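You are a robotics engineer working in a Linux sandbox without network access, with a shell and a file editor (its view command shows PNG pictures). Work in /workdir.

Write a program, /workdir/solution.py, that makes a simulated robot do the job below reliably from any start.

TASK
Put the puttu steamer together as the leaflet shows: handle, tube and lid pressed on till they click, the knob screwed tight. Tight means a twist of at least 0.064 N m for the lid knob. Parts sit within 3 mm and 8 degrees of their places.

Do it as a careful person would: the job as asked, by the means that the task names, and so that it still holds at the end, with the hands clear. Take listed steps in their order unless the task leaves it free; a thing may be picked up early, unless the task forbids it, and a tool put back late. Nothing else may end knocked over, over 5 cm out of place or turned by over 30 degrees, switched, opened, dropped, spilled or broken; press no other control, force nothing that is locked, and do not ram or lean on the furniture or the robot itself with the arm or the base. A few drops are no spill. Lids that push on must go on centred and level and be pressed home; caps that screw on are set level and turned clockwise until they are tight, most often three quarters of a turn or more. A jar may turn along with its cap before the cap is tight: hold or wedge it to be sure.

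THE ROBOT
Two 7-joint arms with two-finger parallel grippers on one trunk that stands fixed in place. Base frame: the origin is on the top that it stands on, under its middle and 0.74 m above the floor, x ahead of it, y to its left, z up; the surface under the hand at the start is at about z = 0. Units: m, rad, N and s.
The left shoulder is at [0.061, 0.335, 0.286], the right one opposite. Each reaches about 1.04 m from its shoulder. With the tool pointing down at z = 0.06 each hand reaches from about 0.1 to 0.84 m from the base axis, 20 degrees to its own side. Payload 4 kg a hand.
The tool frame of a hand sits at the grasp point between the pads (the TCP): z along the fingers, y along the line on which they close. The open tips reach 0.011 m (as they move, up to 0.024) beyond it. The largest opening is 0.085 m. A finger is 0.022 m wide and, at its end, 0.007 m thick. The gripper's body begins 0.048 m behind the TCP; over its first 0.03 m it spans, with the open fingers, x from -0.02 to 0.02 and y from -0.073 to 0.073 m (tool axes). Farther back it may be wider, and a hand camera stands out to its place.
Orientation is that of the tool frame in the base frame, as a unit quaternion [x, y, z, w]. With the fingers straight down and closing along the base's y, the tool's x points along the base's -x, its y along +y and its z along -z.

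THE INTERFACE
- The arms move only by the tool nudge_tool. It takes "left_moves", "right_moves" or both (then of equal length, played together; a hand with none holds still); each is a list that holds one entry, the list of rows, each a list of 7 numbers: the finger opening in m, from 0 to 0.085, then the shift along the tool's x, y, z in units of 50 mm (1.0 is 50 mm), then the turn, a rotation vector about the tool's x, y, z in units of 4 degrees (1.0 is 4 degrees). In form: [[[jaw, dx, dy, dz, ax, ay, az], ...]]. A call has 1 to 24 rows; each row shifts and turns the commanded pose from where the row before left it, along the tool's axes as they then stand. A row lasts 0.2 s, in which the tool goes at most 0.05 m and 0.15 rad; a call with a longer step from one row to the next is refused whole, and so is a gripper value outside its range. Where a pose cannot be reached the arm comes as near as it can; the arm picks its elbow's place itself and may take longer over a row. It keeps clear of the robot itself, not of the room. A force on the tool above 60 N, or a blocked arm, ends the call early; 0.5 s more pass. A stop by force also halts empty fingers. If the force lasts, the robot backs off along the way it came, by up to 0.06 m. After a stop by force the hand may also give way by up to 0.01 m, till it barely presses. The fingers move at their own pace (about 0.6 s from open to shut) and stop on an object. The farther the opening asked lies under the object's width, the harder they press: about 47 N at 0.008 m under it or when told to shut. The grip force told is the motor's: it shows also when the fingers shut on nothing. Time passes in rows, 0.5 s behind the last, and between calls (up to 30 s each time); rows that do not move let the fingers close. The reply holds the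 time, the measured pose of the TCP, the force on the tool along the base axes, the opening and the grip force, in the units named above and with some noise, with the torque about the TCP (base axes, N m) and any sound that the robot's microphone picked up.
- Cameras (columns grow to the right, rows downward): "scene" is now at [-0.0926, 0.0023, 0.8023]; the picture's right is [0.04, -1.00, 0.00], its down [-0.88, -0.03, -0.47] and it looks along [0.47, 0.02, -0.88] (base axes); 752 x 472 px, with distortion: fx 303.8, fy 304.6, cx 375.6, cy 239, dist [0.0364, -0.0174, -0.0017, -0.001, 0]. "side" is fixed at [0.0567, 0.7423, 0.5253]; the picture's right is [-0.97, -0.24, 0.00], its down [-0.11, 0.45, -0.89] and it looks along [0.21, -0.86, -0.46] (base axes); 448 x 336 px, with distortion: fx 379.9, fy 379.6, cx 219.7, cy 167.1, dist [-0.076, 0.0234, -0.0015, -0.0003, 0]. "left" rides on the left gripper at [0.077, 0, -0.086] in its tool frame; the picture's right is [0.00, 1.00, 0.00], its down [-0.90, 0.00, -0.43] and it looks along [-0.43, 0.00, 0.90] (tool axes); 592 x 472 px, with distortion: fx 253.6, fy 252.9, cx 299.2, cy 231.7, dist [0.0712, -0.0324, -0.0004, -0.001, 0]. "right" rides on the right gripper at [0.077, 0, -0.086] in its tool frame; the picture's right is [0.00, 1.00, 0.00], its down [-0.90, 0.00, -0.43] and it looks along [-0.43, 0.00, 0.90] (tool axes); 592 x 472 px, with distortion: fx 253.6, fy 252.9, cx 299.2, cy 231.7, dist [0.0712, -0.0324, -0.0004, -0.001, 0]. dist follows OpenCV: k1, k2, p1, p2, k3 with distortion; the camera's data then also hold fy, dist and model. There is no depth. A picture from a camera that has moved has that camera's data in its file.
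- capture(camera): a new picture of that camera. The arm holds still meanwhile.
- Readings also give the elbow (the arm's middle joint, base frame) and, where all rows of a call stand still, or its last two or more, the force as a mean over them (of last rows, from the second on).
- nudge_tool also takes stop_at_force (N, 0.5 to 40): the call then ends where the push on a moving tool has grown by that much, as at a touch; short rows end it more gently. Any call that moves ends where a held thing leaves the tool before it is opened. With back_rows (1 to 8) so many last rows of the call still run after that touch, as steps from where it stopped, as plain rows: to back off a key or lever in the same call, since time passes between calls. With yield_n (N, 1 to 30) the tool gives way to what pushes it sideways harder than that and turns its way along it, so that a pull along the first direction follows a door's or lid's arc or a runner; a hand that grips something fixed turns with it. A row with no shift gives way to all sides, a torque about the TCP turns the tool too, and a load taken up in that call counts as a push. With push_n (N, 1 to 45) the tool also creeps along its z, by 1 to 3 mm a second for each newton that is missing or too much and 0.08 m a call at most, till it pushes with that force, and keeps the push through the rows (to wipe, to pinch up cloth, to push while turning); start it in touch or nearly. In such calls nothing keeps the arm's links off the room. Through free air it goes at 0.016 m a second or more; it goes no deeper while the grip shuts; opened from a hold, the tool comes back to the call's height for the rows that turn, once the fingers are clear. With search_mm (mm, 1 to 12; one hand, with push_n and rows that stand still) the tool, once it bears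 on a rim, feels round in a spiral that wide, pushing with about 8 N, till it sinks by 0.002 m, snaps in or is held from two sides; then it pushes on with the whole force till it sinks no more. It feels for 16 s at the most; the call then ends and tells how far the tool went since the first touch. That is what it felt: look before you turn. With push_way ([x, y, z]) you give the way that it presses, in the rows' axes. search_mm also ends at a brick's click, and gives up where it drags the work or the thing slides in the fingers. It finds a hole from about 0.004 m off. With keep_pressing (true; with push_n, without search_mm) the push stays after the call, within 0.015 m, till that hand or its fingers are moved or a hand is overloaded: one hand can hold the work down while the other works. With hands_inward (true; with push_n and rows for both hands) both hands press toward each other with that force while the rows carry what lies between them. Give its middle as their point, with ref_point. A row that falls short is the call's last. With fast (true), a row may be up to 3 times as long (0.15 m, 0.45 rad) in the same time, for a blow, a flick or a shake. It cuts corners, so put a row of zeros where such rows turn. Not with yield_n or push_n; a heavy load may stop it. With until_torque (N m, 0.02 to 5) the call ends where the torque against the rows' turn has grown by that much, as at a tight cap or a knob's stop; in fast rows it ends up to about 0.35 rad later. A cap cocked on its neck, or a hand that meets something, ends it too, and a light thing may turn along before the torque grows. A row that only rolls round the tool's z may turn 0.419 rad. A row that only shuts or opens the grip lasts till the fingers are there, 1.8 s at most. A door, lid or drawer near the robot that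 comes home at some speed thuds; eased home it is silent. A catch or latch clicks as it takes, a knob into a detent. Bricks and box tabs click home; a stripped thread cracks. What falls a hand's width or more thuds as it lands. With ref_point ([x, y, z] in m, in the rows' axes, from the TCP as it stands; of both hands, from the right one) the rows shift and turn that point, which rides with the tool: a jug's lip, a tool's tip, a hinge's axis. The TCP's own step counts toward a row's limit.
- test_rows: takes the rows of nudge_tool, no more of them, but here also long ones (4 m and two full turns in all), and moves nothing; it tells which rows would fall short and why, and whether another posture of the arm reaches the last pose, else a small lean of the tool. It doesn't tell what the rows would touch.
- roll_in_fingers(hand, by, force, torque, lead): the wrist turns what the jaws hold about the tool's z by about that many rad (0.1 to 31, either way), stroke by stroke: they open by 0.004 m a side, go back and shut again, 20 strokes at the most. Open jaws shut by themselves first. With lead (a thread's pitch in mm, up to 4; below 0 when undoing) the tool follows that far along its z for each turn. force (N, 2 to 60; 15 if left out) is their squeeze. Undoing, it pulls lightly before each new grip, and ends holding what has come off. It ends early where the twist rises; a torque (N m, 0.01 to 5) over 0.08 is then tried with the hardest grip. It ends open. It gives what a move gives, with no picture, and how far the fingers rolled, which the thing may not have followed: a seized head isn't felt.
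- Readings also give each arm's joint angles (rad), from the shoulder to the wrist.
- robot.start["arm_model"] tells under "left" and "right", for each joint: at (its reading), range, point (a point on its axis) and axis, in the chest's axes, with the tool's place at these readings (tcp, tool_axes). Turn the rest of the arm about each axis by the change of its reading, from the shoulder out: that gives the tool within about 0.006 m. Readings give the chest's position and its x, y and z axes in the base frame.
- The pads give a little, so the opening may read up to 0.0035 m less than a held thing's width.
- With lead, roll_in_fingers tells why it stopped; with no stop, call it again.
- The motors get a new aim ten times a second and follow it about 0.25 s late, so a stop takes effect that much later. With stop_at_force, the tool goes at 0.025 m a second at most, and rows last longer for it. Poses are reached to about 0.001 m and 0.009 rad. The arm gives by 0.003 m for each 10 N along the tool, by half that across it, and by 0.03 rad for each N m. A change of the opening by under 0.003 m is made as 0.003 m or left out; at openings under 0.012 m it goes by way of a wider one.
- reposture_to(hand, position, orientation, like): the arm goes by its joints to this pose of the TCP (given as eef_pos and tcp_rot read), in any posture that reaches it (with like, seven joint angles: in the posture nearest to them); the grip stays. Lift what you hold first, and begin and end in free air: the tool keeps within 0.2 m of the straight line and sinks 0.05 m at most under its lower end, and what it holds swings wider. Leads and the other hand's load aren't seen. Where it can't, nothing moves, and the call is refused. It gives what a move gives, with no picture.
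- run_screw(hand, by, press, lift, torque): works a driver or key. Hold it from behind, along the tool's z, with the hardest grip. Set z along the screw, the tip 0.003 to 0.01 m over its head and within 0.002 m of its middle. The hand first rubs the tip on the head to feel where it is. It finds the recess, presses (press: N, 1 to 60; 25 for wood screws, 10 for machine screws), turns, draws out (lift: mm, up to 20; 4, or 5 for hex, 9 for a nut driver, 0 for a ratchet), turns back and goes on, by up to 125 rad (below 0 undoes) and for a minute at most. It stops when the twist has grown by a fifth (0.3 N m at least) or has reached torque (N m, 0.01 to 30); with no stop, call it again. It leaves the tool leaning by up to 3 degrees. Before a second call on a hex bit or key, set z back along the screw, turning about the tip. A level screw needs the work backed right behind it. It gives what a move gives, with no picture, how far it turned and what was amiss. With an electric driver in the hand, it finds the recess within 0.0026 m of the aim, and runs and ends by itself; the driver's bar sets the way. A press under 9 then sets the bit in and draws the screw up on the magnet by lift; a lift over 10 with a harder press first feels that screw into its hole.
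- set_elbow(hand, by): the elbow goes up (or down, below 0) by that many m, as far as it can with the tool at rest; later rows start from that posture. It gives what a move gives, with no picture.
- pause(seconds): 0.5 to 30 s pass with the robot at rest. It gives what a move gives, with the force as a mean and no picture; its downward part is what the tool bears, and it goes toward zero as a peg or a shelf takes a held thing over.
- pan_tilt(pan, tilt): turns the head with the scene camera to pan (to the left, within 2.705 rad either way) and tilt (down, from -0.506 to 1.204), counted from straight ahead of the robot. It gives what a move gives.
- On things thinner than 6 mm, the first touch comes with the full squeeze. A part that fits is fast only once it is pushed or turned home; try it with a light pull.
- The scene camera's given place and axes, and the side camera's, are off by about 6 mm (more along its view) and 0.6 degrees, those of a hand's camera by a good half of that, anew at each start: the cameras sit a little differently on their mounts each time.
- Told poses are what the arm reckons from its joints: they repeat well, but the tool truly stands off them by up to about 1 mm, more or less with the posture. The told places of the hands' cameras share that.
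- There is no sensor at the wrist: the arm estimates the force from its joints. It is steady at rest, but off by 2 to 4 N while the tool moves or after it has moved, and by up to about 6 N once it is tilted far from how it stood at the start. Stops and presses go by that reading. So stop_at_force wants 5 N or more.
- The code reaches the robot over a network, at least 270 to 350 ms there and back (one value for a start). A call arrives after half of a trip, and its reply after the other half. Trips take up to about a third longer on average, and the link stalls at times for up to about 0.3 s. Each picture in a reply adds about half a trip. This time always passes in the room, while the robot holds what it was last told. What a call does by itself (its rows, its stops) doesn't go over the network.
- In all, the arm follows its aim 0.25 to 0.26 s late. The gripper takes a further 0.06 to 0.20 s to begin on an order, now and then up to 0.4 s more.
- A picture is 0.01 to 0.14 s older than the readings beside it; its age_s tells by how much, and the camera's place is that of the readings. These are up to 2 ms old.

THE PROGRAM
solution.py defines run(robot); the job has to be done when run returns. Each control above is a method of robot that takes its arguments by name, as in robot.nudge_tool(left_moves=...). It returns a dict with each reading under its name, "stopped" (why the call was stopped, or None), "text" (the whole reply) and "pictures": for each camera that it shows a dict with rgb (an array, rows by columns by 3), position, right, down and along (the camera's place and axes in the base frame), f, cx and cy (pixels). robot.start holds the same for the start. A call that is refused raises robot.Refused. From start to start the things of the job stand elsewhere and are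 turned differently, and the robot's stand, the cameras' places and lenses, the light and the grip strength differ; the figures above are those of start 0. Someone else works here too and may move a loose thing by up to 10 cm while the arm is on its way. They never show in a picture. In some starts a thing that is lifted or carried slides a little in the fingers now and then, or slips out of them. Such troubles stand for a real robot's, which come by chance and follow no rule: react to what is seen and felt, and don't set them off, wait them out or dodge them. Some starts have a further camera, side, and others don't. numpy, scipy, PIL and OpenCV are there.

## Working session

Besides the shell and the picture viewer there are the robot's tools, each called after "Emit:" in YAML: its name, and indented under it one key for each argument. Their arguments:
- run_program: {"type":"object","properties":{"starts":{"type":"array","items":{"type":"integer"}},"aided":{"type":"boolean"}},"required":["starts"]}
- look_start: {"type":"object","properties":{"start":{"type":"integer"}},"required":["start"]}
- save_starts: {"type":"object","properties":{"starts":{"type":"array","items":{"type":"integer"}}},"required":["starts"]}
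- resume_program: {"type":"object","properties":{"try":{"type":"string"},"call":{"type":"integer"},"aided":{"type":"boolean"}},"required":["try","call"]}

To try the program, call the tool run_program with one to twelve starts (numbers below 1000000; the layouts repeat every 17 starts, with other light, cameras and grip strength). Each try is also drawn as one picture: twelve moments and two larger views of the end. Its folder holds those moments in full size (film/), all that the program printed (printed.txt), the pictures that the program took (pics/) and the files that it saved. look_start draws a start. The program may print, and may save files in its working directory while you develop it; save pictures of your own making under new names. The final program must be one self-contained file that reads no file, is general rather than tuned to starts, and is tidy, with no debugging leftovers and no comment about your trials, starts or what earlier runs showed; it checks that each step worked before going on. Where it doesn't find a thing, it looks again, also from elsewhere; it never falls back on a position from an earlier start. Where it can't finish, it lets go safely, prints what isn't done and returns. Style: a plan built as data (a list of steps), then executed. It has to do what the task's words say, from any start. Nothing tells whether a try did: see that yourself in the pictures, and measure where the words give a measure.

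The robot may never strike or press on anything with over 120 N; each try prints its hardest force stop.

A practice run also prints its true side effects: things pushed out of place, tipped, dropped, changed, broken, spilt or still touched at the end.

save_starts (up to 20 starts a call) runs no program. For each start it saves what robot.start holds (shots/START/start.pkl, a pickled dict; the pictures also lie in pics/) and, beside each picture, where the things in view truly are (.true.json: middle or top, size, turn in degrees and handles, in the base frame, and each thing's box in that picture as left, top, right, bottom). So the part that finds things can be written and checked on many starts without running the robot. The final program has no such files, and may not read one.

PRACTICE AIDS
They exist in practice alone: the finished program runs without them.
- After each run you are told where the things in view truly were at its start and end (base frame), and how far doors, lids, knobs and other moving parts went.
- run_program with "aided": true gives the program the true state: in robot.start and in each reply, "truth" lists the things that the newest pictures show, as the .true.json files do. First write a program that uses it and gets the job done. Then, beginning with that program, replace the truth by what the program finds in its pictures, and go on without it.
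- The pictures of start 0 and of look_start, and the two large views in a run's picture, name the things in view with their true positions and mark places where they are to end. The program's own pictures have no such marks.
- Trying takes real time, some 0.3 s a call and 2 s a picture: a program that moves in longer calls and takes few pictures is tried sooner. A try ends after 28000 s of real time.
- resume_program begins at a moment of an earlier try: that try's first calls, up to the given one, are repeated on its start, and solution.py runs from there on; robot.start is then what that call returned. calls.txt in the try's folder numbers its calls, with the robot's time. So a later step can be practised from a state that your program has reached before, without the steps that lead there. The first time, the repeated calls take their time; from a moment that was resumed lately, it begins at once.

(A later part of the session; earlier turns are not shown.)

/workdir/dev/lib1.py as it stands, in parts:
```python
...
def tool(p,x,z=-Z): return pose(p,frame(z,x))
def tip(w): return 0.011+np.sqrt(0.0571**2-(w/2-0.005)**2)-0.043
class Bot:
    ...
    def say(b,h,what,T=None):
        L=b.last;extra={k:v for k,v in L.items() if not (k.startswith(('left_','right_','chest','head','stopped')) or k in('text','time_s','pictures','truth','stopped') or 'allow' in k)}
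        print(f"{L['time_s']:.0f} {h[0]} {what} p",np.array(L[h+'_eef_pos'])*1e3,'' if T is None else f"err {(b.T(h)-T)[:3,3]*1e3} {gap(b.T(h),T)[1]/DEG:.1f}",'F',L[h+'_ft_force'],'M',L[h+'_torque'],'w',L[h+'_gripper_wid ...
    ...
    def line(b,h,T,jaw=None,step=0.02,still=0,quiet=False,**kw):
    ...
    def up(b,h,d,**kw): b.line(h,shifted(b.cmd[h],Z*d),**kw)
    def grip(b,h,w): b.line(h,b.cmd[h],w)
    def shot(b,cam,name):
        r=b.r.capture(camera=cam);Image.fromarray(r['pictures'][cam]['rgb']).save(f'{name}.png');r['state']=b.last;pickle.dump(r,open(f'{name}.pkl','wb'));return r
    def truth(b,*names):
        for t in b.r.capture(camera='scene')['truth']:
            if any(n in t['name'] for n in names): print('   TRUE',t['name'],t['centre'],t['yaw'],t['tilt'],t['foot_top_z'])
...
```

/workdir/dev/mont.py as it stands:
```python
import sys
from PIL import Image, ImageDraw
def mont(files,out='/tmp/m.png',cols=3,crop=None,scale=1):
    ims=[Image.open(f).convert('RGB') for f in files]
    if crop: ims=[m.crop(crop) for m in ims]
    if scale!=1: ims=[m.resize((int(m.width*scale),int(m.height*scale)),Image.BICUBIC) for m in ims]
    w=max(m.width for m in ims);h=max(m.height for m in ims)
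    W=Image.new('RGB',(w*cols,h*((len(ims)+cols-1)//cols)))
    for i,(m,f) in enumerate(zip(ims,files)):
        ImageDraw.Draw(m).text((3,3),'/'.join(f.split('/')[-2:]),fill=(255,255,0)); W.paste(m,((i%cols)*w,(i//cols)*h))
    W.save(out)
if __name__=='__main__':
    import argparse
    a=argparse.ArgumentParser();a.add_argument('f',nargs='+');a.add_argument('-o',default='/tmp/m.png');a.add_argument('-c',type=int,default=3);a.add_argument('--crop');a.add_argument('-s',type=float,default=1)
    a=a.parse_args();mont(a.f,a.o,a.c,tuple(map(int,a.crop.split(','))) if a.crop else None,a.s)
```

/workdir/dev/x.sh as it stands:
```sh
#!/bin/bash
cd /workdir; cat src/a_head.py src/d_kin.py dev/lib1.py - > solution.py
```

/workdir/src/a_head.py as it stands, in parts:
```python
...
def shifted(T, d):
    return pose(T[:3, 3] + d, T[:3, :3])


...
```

View /tmp/m1.png

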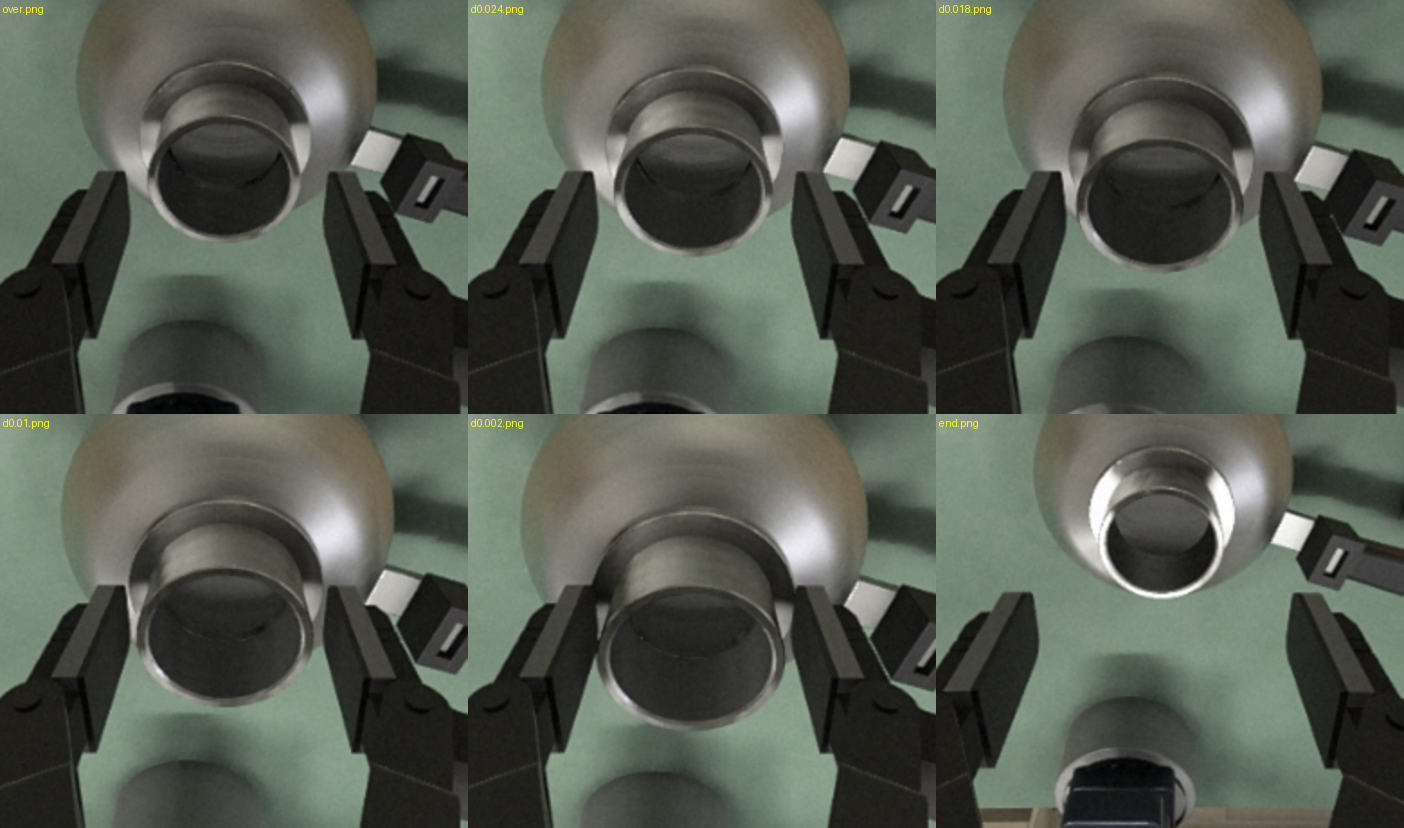

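```bash
cd /workdir; sed -i "s/'pictures','truth','stopped')/'pictures','truth','stopped','arm_model')/" dev/lib1.py
dev/x.sh <<'EOF'
POT=np.array([0.2381,-0.0271,0])
def run(robot):
    b=Bot(robot);h='left';b.jaw[h]=0.075
    G=tool([0.334,0.18,0.0115+tip(0.057)],X)
    for w in (0.0545,0.053,0.051,0.048):
        b.line(h,G,0.075,quiet=True);b.grip(h,w);b.up(h,0.02);b.shot(h,f'h{w}')
        z=[t for t in robot.capture(camera=h)['truth'] if 'ring' in t['name']][0]['centre'];print(w,z)
        if z[2]>0.03: break
    b.up(h,0.13);b.truth('ring');b.shot(h,'held')
    P=tool(POT+Z*(0.087+0.0015+tip(0.057)),X);b.line(h,shifted(P,Z*0.07));b.line(h,shifted(P,Z*0.03));b.shot(h,'over');b.truth('ring')
    for dz in (0.024,0.018,0.010,0.002):
        b.line(h,shifted(P,Z*dz),step=0.002,stop_at_force=5);b.shot(h,f'd{dz}');b.truth('ring')
    b.grip(h,0.07);b.up(h,0.06);b.shot(h,'end');b.truth('ring','pot')
EOF
```

```text
(no output)
```

Emit:
resume_program:
  try: "007_start0"
  call: 56
  aided: true

```text
start 0: the program ran to its end; ended at 174 s after 43 calls; force stops 0; side effects: none; picture: runs/009_start0/film.png
truly, at the start (base frame, m): puttu pot middle [0.234, -0.038, 0.056], turned -108.0 degrees; gasket ring middle [0.334, 0.18, 0.015], turned 72.0 degrees; steam disc middle [0.249, 0.257, 0.023], turned -41.0 degrees; wooden grip sleeve middle [0.435, -0.218, 0.039], turned 47.0 degrees; puttu tube middle [0.453, 0.073, 0.028], turned -77.0 degrees; tube lid middle [0.373, -0.331, 0.021], turned 37.0 degrees; lid knob middle [0.293, -0.267, 0.021], turned -111.0 degrees; pot handle middle [0.21, -0.313, 0.021], turned -178.0 degrees; puttu steamer leaflet middle [0.609, -0.179, 0.133], turned -85.0 degrees; parts board middle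 [0.324, -0.257, 0.005], turned -89.0 degrees; parts board middle [0.338, 0.238, 0.005], turned -93.0 degrees
truly, at the end (base frame, m): puttu pot middle [0.235, -0.038, 0.056], turned -108.0 degrees; gasket ring middle [0.333, 0.18, 0.015], turned 75.0 degrees; steam disc middle [0.249, 0.257, 0.023], turned -41.0 degrees; wooden grip sleeve middle [0.435, -0.218, 0.039], turned 47.0 degrees; puttu tube middle [0.453, 0.073, 0.028], turned -77.0 degrees; tube lid middle [0.373, -0.331, 0.021], turned 37.0 degrees; lid knob middle [0.293, -0.267, 0.021], turned -111.0 degrees; pot handle middle [0.199, -0.15, 0.069], turned -108.0 degrees; parts board middle [0.324, -0.257, 0.005], turned -89.0 degrees; parts board middle [0.338, 0.237, 0.005], turned -93.0 degrees; puttu steamer leaflet middle [0.609, -0.179, 0.133], turned -85.0 degrees
 0.181, 0.015]
136 l line  p [334.7 180.4  31.4] err [ 0.7   0.4  -0.14] 0.2 F [-0.9, -0.3, -0.8] M [-0.06, -0.2, -0.01] w 0.0536 1.0  
138 l line  p [334.  180.7  51.6] err [0.   0.7  0.06] 0.2 F [-2.3, -0.5, -1.2] M [0.14, -0.33, -0.1] w 0.0536 0.1  
0.053 [0.333, 0.181, 0.015]
141 l line  p [334.4 180.5  31.9] err [0.4  0.5  0.36] 0.1 F [-0.3, 0.8, -0.6] M [-0.22, -0.06, 0.06] w 0.0496 0.9  
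143 l line  p [334.4 180.2  52.4] err [0.4  0.2  0.86] 0.2 F [-0.5, -0.1, -1.2] M [-0.03, -0.05, -0.02] w 0.0496 0.0  
0.051 [0.333, 0.181, 0.015]
146 l line  p [334.5 180.1  31.6] err [0.5  0.1  0.06] 0.2 F [0.0, -0.3, 0.2] M [-0.01, 0.01, 0.03] w 0.0491 2.1  
148 l line  p [334.9 180.5  51.9] err [0.9  0.5  0.36] 0.2 F [0.0, -0.8, -1.6] M [0.01, 0.06, 0.09] w 0.0489 0.7  
0.048 [0.333, 0.18, 0.015]
151 l line  p [334.5 179.9 182.5] err [ 0.5  -0.1   0.96] 0.2 F [0.3, 0.9, -1.6] M [-0.2, 0.06, 0.02] w 0.0489 0.0  
   TRUE gasket ring [0.333, 0.18, 0.015] 75.0 0 [0.01, 0.019]
155 l line  p [237.6 -27.3 177. ] err [-0.5  -0.2  -1.54] 0.2 F [0.0, 0.6, -0.6] M [-0.14, 0.05, 0.04] w 0.0484 0.1  
157 l line  p [238.2 -27.5 137.1] err [ 0.1  -0.4  -1.44] 0.2 F [0.2, 0.6, 0.7] M [-0.17, 0.04, 0.03] w 0.0489 0.1  
   TRUE gasket ring [0.333, 0.18, 0.015] 75.0 0 [0.01, 0.019]
160 l line ['stop_at_force'] p [238.3 -27.5 131.8] err [ 0.2  -0.4  -0.74] 0.1 F [-0.6, -0.1, -0.8] M [-0.1, -0.03, 0.02] w 0.0489 0.1  
   TRUE gasket ring [0.333, 0.18, 0.015] 75.0 0 [0.01, 0.019]
162 l line ['stop_at_force'] p [238.2 -27.7 125.7] err [ 0.1  -0.6  -0.84] 0.1 F [-1.4, 0.0, -0.4] M [-0.06, -0.19, 0.02] w 0.0484 0.1  
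   TRUE gasket ring [0.333, 0.18, 0.015] 75.0 0 [0.01, 0.019]
165 l line ['stop_at_force'] p [238.  -27.2 118. ] err [-0.1  -0.1  -0.54] 0.1 F [-1.3, 0.4, 0.8] M [-0.18, -0.21, 0.1] w 0.0484 0.1  
   TRUE gasket ring [0.333, 0.18, 0.015] 75.0 0 [0.01, 0.019]
168 l line ['stop_at_force'] p [238.1 -27.5 109.4] err [ 0.   -0.4  -1.14] 0.1 F [-0.9, -0.3, -1.1] M [-0.02, -0.2, 0.1] w 0.0484 0.1  
   TRUE gasket ring [0.333, 0.18, 0.015] 75.0 0 [0.01, 0.019]
171 l line  p [238.2 -27.6 109.6] err [ 0.1  -0.5  -0.94] 0.1 F [-0.9, -0.3, -1.1] M [-0.02, -0.2, 0.12] w 0.0704 0.0  
172 l line  p [238.2 -27.7 170.5] err [ 0.1  -0.6  -0.04] 0.3 F [-0.5, -0.9, 0.7] M [0.11, -0.11, -0.02] w 0.0708 0.2  
   TRUE puttu pot [0.235, -0.038, 0.056] -108.0 0 [0.0, 0.112]
   TRUE gasket ring [0.333, 0.18, 0.015] 75.0 0 [0.01, 0.019]
   TRUE pot handle [0.199, -0.15, 0.069] -108.0 0 [0.058, 0.08]
```

```bash
cd /workdir; cd $(ls -d runs/* | tail -1); pwd; head -12 printed.txt | cut -c1-200; python3 ../../dev/mont.py over.png d0.024.png d0.018.png d0.01.png d0.002.png end.png -c 3 --crop 170,170,430,400 -s 1.8 -o /tmp/m1.png
```

```text
/workdir/runs/009_start0
131 l line  p [334.6 179.9  31.5] err [ 0.6  -0.1  -0.04] 0.2 F [0.6, -0.2, -0.7] M [-0.05, 0.07, -0.01] w 0.0547 0.8  
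132 l line  p [334.6 180.8  51.6] err [0.6  0.8  0.06] 0.2 F [-1.3, 0.0, -0.5] M [-0.02, -0.09, -0.04] w 0.0545 0.0  
0.0545 [0.334, 0.181, 0.015]
136 l line  p [334.7 180.4  31.4] err [ 0.7   0.4  -0.14] 0.2 F [-0.9, -0.3, -0.8] M [-0.06, -0.2, -0.01] w 0.0536 1.0  
138 l line  p [334.  180.7  51.6] err [0.   0.7  0.06] 0.2 F [-2.3, -0.5, -1.2] M [0.14, -0.33, -0.1] w 0.0536 0.1  
0.053 [0.333, 0.181, 0.015]
141 l line  p [334.4 180.5  31.9] err [0.4  0.5  0.36] 0.1 F [-0.3, 0.8, -0.6] M [-0.22, -0.06, 0.06] w 0.0496 0.9  
143 l line  p [334.4 180.2  52.4] err [0.4  0.2  0.86] 0.2 F [-0.5, -0.1, -1.2] M [-0.03, -0.05, -0.02] w 0.0496 0.0  
0.051 [0.333, 0.181, 0.015]
146 l line  p [334.5 180.1  31.6] err [0.5  0.1  0.06] 0.2 F [0.0, -0.3, 0.2] M [-0.01, 0.01, 0.03] w 0.0491 2.1  
148 l line  p [334.9 180.5  51.9] err [0.9  0.5  0.36] 0.2 F [0.0, -0.8, -1.6] M [0.01, 0.06, 0.09] w 0.0489 0.7  
0.048 [0.333, 0.18, 0.015]
```

View /tmp/m1.png

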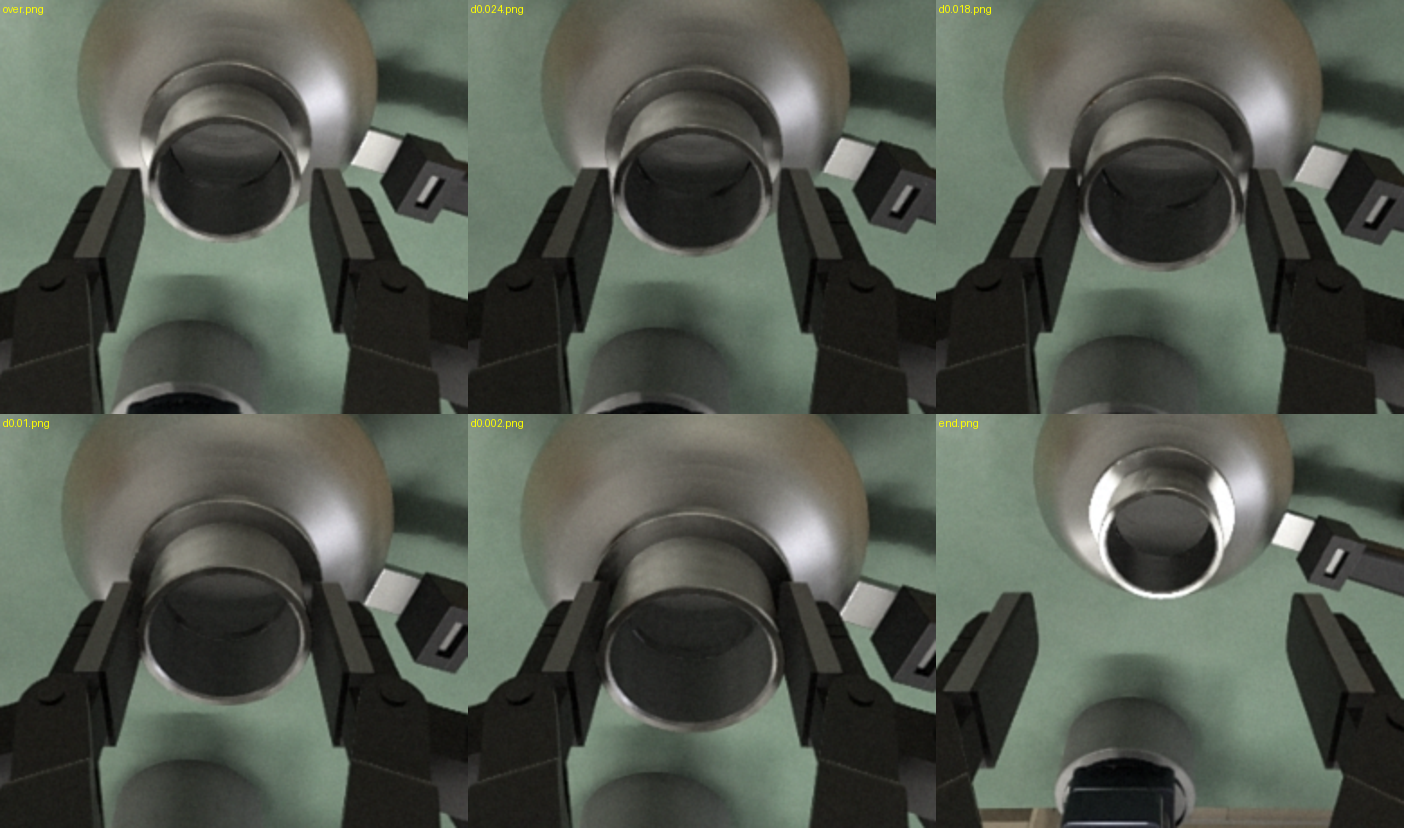

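```bash
cd /workdir; ls; ls src dev runs; wc -l src/* dev/*
```

```text
dev
pics
runs
shots
solution.py
src
start0
dev:
lib0.py
lib1.py
meas.py
mont.py
x.sh

runs:
002_start0
003_start0
004_start0
005_start0
006_start0
007_start0
008_start0
009_start0

src:
a_head.py
b_solids.py
d_kin.py
   92 src/a_head.py
  164 src/b_solids.py
   79 src/d_kin.py
   40 dev/lib0.py
   43 dev/lib1.py
   20 dev/meas.py
   15 dev/mont.py
    2 dev/x.sh
  455 total
```

```bash
cd /workdir; cat src/a_head.py src/b_solids.py src/d_kin.py
```

```text
import itertools
from collections import namedtuple

import cv2
import numpy as np
from scipy.spatial.transform import Rotation

MM = 0.001
DEG = np.pi / 180
X, Y, Z = np.eye(3)
HANDS = ("left", "right")


# ---------------------------------------------------------------- rigid poses

def unit(v):
    v = np.asarray(v, float)
    return v / np.maximum(np.linalg.norm(v, axis=-1, keepdims=True), 1e-12)


def pose(p=(0, 0, 0), R=None):
    T = np.eye(4)
    T[:3, 3] = p
    if R is not None:
        T[:3, :3] = R
    return T


def rotation(rotvec):
    return cv2.Rodrigues(np.asarray(rotvec, float).reshape(3, 1))[0]


def rotvec(R):
    return Rotation.from_matrix(R[:3, :3]).as_rotvec()


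def turn(axis, angle):
    return pose(R=rotation(np.asarray(axis, float) * angle))


def twist(v):
    """The pose of a small motion: three shifts, then a rotation vector."""
    return pose(v[:3], rotation(v[3:6]))


def untwist(T):
    return np.r_[T[:3, 3], rotvec(T)]


def inverse(T):
    return pose(-T[:3, :3].T @ T[:3, 3], T[:3, :3].T)


def apply(T, points):
    return np.asarray(points) @ T[:3, :3].T + T[:3, 3]


def shifted(T, d):
    return pose(T[:3, 3] + d, T[:3, :3])


def angle_between(a, b):
    return np.arccos(np.clip(np.sum(unit(a) * unit(b), axis=-1), -1, 1))


def swing(a, b):
    """The least rotation that takes direction a to direction b."""
    axis = np.cross(a, b)
    if np.linalg.norm(axis) < 1e-9:
        axis = np.cross(a, X if abs(unit(a)[0]) < 0.9 else Y)
    return rotation(unit(axis) * angle_between(a, b))


def frame(z, x):
    """Axes whose z is given and whose x is as near to the given x as can be."""
    z = unit(z)
    y = unit(np.cross(z, x))
    return np.column_stack([np.cross(y, z), y, z])


def heading(angle):
    return np.array([np.cos(angle), np.sin(angle), 0.0])


def gap(A, B):
    """The distance and the angle between two poses."""
    return np.linalg.norm(A[:3, 3] - B[:3, 3]), np.linalg.norm(rotvec(A[:3, :3].T @ B[:3, :3]))


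def between(A, B, s):
    R = A[:3, :3] @ rotation(s * rotvec(A[:3, :3].T @ B[:3, :3]))
    return pose((1 - s) * A[:3, 3] + s * B[:3, 3], R)


# ---------------------------------------------------------------- solids

class Outline:
    """A plane figure (loops of corners, in m, solid on their left) with its signed distance."""

    CELL = 0.25 * MM
    RIM = 12 * MM

    def __init__(self, *loops):
        self.loops = [np.asarray(loop, float) for loop in loops]
        self.table = None

    def distance(self, q):
        if self.table is None:
            corners = np.vstack(self.loops)
            self.low, self.high = corners.min(0) - self.RIM, corners.max(0) + self.RIM
            size = np.ceil((self.high - self.low) / self.CELL).astype(int) + 2
            solid = np.zeros(size[::-1], np.uint8)
            cv2.fillPoly(solid, [np.round((loop - self.low) / self.CELL * 16).astype(np.int32)
                                 for loop in self.loops], 1, shift=4)
            outside, inside = (cv2.distanceTransform(m, cv2.DIST_L2, cv2.DIST_MASK_PRECISE)
                               for m in (1 - solid, solid))
            self.table = np.where(solid, 1 - inside, outside) * self.CELL
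        near = np.clip(q, self.low, self.high)
        cell = ((near - self.low) / self.CELL + 0.5).astype(int)
        return self.table[cell[..., 1], cell[..., 0]] + np.linalg.norm(q - near, axis=-1)


def outward(a, b):
    d = unit(b - a)
    return np.stack([d[..., 1], -d[..., 0]], -1)


class Lathe:
    """A solid of revolution about z, from the (radius, height) corners of its section in mm."""

    def __init__(self, section):
        self.a = np.array(section, float) * MM
        self.b = np.roll(self.a, -1, 0)
        self.normal = outward(self.a, self.b)
        self.outline = Outline(np.where(self.a[:, :1] > 0, self.a, self.a - [5 * MM, 0]))

    def distance(self, p):
        return self.outline.distance(np.stack([np.hypot(p[..., 0], p[..., 1]), p[..., 2]], -1))

    def edges(self, eye, pitch):
        """Points, directions and outward normals of the rims, and of the outline seen from eye."""
        out = []
        before = np.roll(self.normal, 1, 0)
        sharp = np.sum(before * self.normal, 1) < np.cos(28 * DEG)
        for k, ((r, z), end, n) in enumerate(zip(self.a, self.b, self.normal)):
            if r > 0 and sharp[k]:
                a = np.linspace(0, 2 * np.pi, max(12, int(2 * np.pi * r / pitch)), endpoint=False)
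                out.append(self.ring(a, r, z, unit(n + before[k]), None))
            if min(r, end[0]) > 0 and n[0] > 0.1:
                count = int(np.ceil(np.hypot(*(end - (r, z))) / pitch))
                s = (np.arange(count) + 0.5) / count
                rs, zs = r + s * (end[0] - r), z + s * (end[1] - z)
                c = (n[0] * rs - n[1] * (eye[2] - zs)) / (n[0] * max(np.hypot(*eye[:2]), 1e-6))
                ok = abs(c) < 0.98
                for side in (-1, 1):
                    a = np.arctan2(eye[1], eye[0]) + side * np.arccos(c[ok])
                    out.append(self.ring(a, rs[ok], zs[ok], n, (-n[1], n[0])))
        return [np.vstack(column) for column in zip(*out)]

    @staticmethod
    def ring(a, r, z, normal, way):
        c, s, one = np.cos(a), np.sin(a), np.ones_like(a)
        along = (-s, c, 0 * a) if way is None else (way[0] * c, way[0] * s, way[1] * one)
        return [np.column_stack(v) for v in
                ((r * c, r * s, z * one), along, (normal[0] * c, normal[0] * s, normal[1] * one))]

    def skin(self, pitch):
        out = []
        for a, b in zip(self.a, self.b):
            count = int(np.ceil(np.linalg.norm(b - a) / pitch))
            for r, z in a + np.outer(np.arange(count) / count, b - a):
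                angle = np.linspace(0, 2 * np.pi, 1 + int(2 * np.pi * r / pitch), endpoint=False)
                out.append(self.ring(angle, r, z, (0, 0), None)[0])
        return np.vstack(out)


class Prism:
    """A plane figure (loops of corners in mm) drawn out along z between two heights in mm."""

    def __init__(self, loops, low, high):
        self.outline = Outline(*(np.array(loop, float) * MM for loop in loops))
        self.low, self.high = low * MM, high * MM
        self.lines = {}

    def distance(self, p):
        flat = self.outline.distance(p[..., :2])
        tall = np.maximum(self.low - p[..., 2], p[..., 2] - self.high)
        return np.minimum(np.maximum(flat, tall), 0) + np.hypot(np.maximum(flat, 0), np.maximum(tall, 0))

    def edges(self, eye, pitch):
        if pitch not in self.lines:
            out = []
            for loop in self.outline.loops:
                for before, a, b in zip(np.roll(loop, 1, 0), loop, np.roll(loop, -1, 0)):
                    n, m = np.r_[outward(a, b), 0], np.r_[outward(before, a), 0]
                    lines = [(np.r_[a, self.low], np.r_[b, self.low], n - Z),
                             (np.r_[a, self.high], np.r_[b, self.high], n + Z)]
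                    if n @ m < 0.5:
                        lines.append((np.r_[a, self.low], np.r_[a, self.high], n + m))
                    for p, q, normal in lines:
                        count = int(np.ceil(np.linalg.norm(q - p) / pitch))
                        out.append((p + np.outer((np.arange(count) + 0.5) / count, q - p),
                                    np.tile(unit(q - p), (count, 1)), np.tile(unit(normal), (count, 1))))
            self.lines[pitch] = [np.vstack(column) for column in zip(*out)]
        return self.lines[pitch]

    def skin(self, pitch):
        corners = np.vstack(self.outline.loops)
        spans = zip(np.r_[corners.min(0), self.low], np.r_[corners.max(0), self.high])
        grid = np.stack(np.meshgrid(*(np.linspace(a, b, 2 + int((b - a) / pitch)) for a, b in spans)), -1)
        grid = grid.reshape(-1, 3)
        return np.vstack([grid[abs(self.distance(grid)) < 0.5 * MM], self.edges(None, pitch)[0]])


def rectangle(x0, x1, y0, y1):
    return [(x0, y0), (x1, y0), (x1, y1), (x0, y1)]


def block(x0, x1, y0, y1, z0, z1):
    return Prism([rectangle(x0, x1, y0, y1)], z0, z1)


class Shape:
    """A rigid thing made of solids; holes are small round marks (x, y, z, radius in mm) on level faces."""

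    def __init__(self, *solids):
        self.solids = solids
        self.skin = np.vstack([s.skin(4 * MM) for s in solids])
        self.centre = (self.skin.min(0) + self.skin.max(0)) / 2
        self.radius = np.linalg.norm(self.skin - self.centre, axis=1).max()

    def distance(self, p):
        return np.min([s.distance(p) for s in self.solids], 0)

    def edges(self, eye, pitch):
        return [np.vstack(column) for column in zip(*(s.edges(eye, pitch) for s in self.solids))]

    def hides(self, points, eye):
        """Which points have some of this shape between them and the eye (all in its own axes)."""
        way = eye - points
        length = np.linalg.norm(way, axis=1)
        way = way / length[:, None]
        mid = np.sum((self.centre - points) * way, 1)
        room = self.radius ** 2 + 1e-5 - np.sum((self.centre - points) ** 2, 1) + mid ** 2
        half = np.sqrt(np.maximum(room, 0))
        t, end = np.maximum(mid - half, 0), np.minimum(mid + half, length)
        hidden = np.zeros(len(points), bool)
        live = np.flatnonzero((room > 0) & (t < end))
        for step in range(40):
            if not len(live):
                break
            d = self.distance(points[live] + way[live] * t[live, None])
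            hidden[live] = d <= 0
            t[live] += np.maximum(d, (0.6 + 0.1 * step) * MM)
            live = live[(d > 0) & (t[live] < end[live])]
        return hidden


# ---------------------------------------------------------------- the arms' kinematics

def about(axis, angles):
    """Rotation matrices about one axis for an array of angles."""
    K = np.cross(np.eye(3), axis)
    return np.eye(3) + np.sin(angles)[:, None, None] * K + (1 - np.cos(angles))[:, None, None] * (K @ K)


def wrap(a):
    return (a + np.pi) % (2 * np.pi) - np.pi


class Chain:
    """A seven-joint arm whose joints turn about z and y in turn when it stands upright."""

    def __init__(self, model, chest):
        self.points = apply(chest, model["point"])
        self.axes = unit(np.array(model["axis"]) @ chest[:3, :3].T)
        self.tool = chest @ pose(model["tcp"], frame(model["tool_axes"][2], model["tool_axes"][0]))
        self.low, self.high = np.array(model["range"]).T
        points, axes, tool = self.forward(-np.array([model["at"]]))
        self.points, self.axes, self.tool = points[0], axes[0], tool[0]
        self.signs = np.sign([axis @ (Y if k % 2 else Z) for k, axis in enumerate(self.axes)])
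        self.shoulder = np.r_[self.points[0, :2], self.points[1, 2]]
        self.upper, self.lower, self.hand = np.diff(np.r_[self.points[1::2, 2], self.tool[2, 3]])

    def forward(self, q):
        """Joint places, joint axes and the tool's pose for each row of joint angles."""
        R, p = np.tile(np.eye(3), (len(q), 1, 1)), np.zeros((len(q), 3))
        points, axes = [], []
        for k in range(7):
            points.append(R @ self.points[k] + p)
            axes.append(R @ self.axes[k])
            R = R @ about(self.axes[k], q[:, k])
            p = points[-1] - R @ self.points[k]
        tool = np.tile(np.eye(4), (len(q), 1, 1))
        tool[:, :3, :3], tool[:, :3, 3] = R @ self.tool[:3, :3], R @ self.tool[:3, 3] + p
        return np.stack(points, 1), np.stack(axes, 1), tool

    def settle(self, q, goals, rounds=5):
        """The postures nearest to q that reach the goals, and which of them do."""
        for k in range(rounds + 1):
            points, axes, tool = self.forward(q)
            spin = 0.5 * np.cross(tool[:, :3, :3], goals[:, :3, :3], axis=1).sum(2)
            error = np.c_[goals[:, :3, 3] - tool[:, :3, 3], spin]
            if k == rounds:
                return q, abs(error).max(1) < 1e-3
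            J = np.concatenate([np.cross(axes, tool[:, None, :3, 3] - points), axes], 2)
            step = J @ np.linalg.solve(J.transpose(0, 2, 1) @ J + 2e-5 * np.eye(6), error[..., None])
            q = q + np.clip(step[..., 0], -0.4, 0.4)

    def solve(self, goals, swivel, flip):
        """Postures for the goals, the elbow swung from its top by swivel, the wrist bent by flip's sign."""
        reach = goals[:, :3, 3] - self.hand * goals[:, :3, 2] - self.shoulder
        d, way = np.linalg.norm(reach, axis=1), unit(reach)
        along = np.clip((self.upper ** 2 - self.lower ** 2 + d * d) / (2 * d), -self.upper, self.upper)
        top = unit(Z - way * way[:, 2:])
        out = top * np.cos(swivel)[:, None] + np.cross(way, top) * np.sin(swivel)[:, None]
        elbow = way * along[:, None] + out * np.sqrt(self.upper ** 2 - along ** 2)[:, None]
        u, w = unit(elbow), unit(reach - elbow)
        hinge = np.cross(out, way) * self.signs[3]
        R = np.stack([np.cross(hinge, u), hinge, u], 2)
        front = np.where(np.sum(u[:, :2] * way[:, :2], 1) > 0, 1, -1)
        bend = angle_between(u, w) * self.signs[3]
        wrist = (R @ about(Y, bend)).transpose(0, 2, 1) @ goals[:, :3, :3] @ self.tool[:3, :3].T
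        q = np.column_stack([*self.euler(R, front * self.signs[3]), bend, *self.euler(wrist, flip)])
        q, ok = self.settle(q * self.signs, goals)
        return wrap(q), ok

    @staticmethod
    def euler(R, sign):
        return (np.arctan2(sign * R[:, 1, 2], sign * R[:, 0, 2]), sign * np.arccos(np.clip(R[:, 2, 2], -1, 1)),
                np.arctan2(sign * R[:, 2, 1], -sign * R[:, 2, 0]))

    def slack(self, q):
        """How far each posture is from the nearest joint limit."""
        return np.minimum(q - self.low, self.high - q).min(-1)
```

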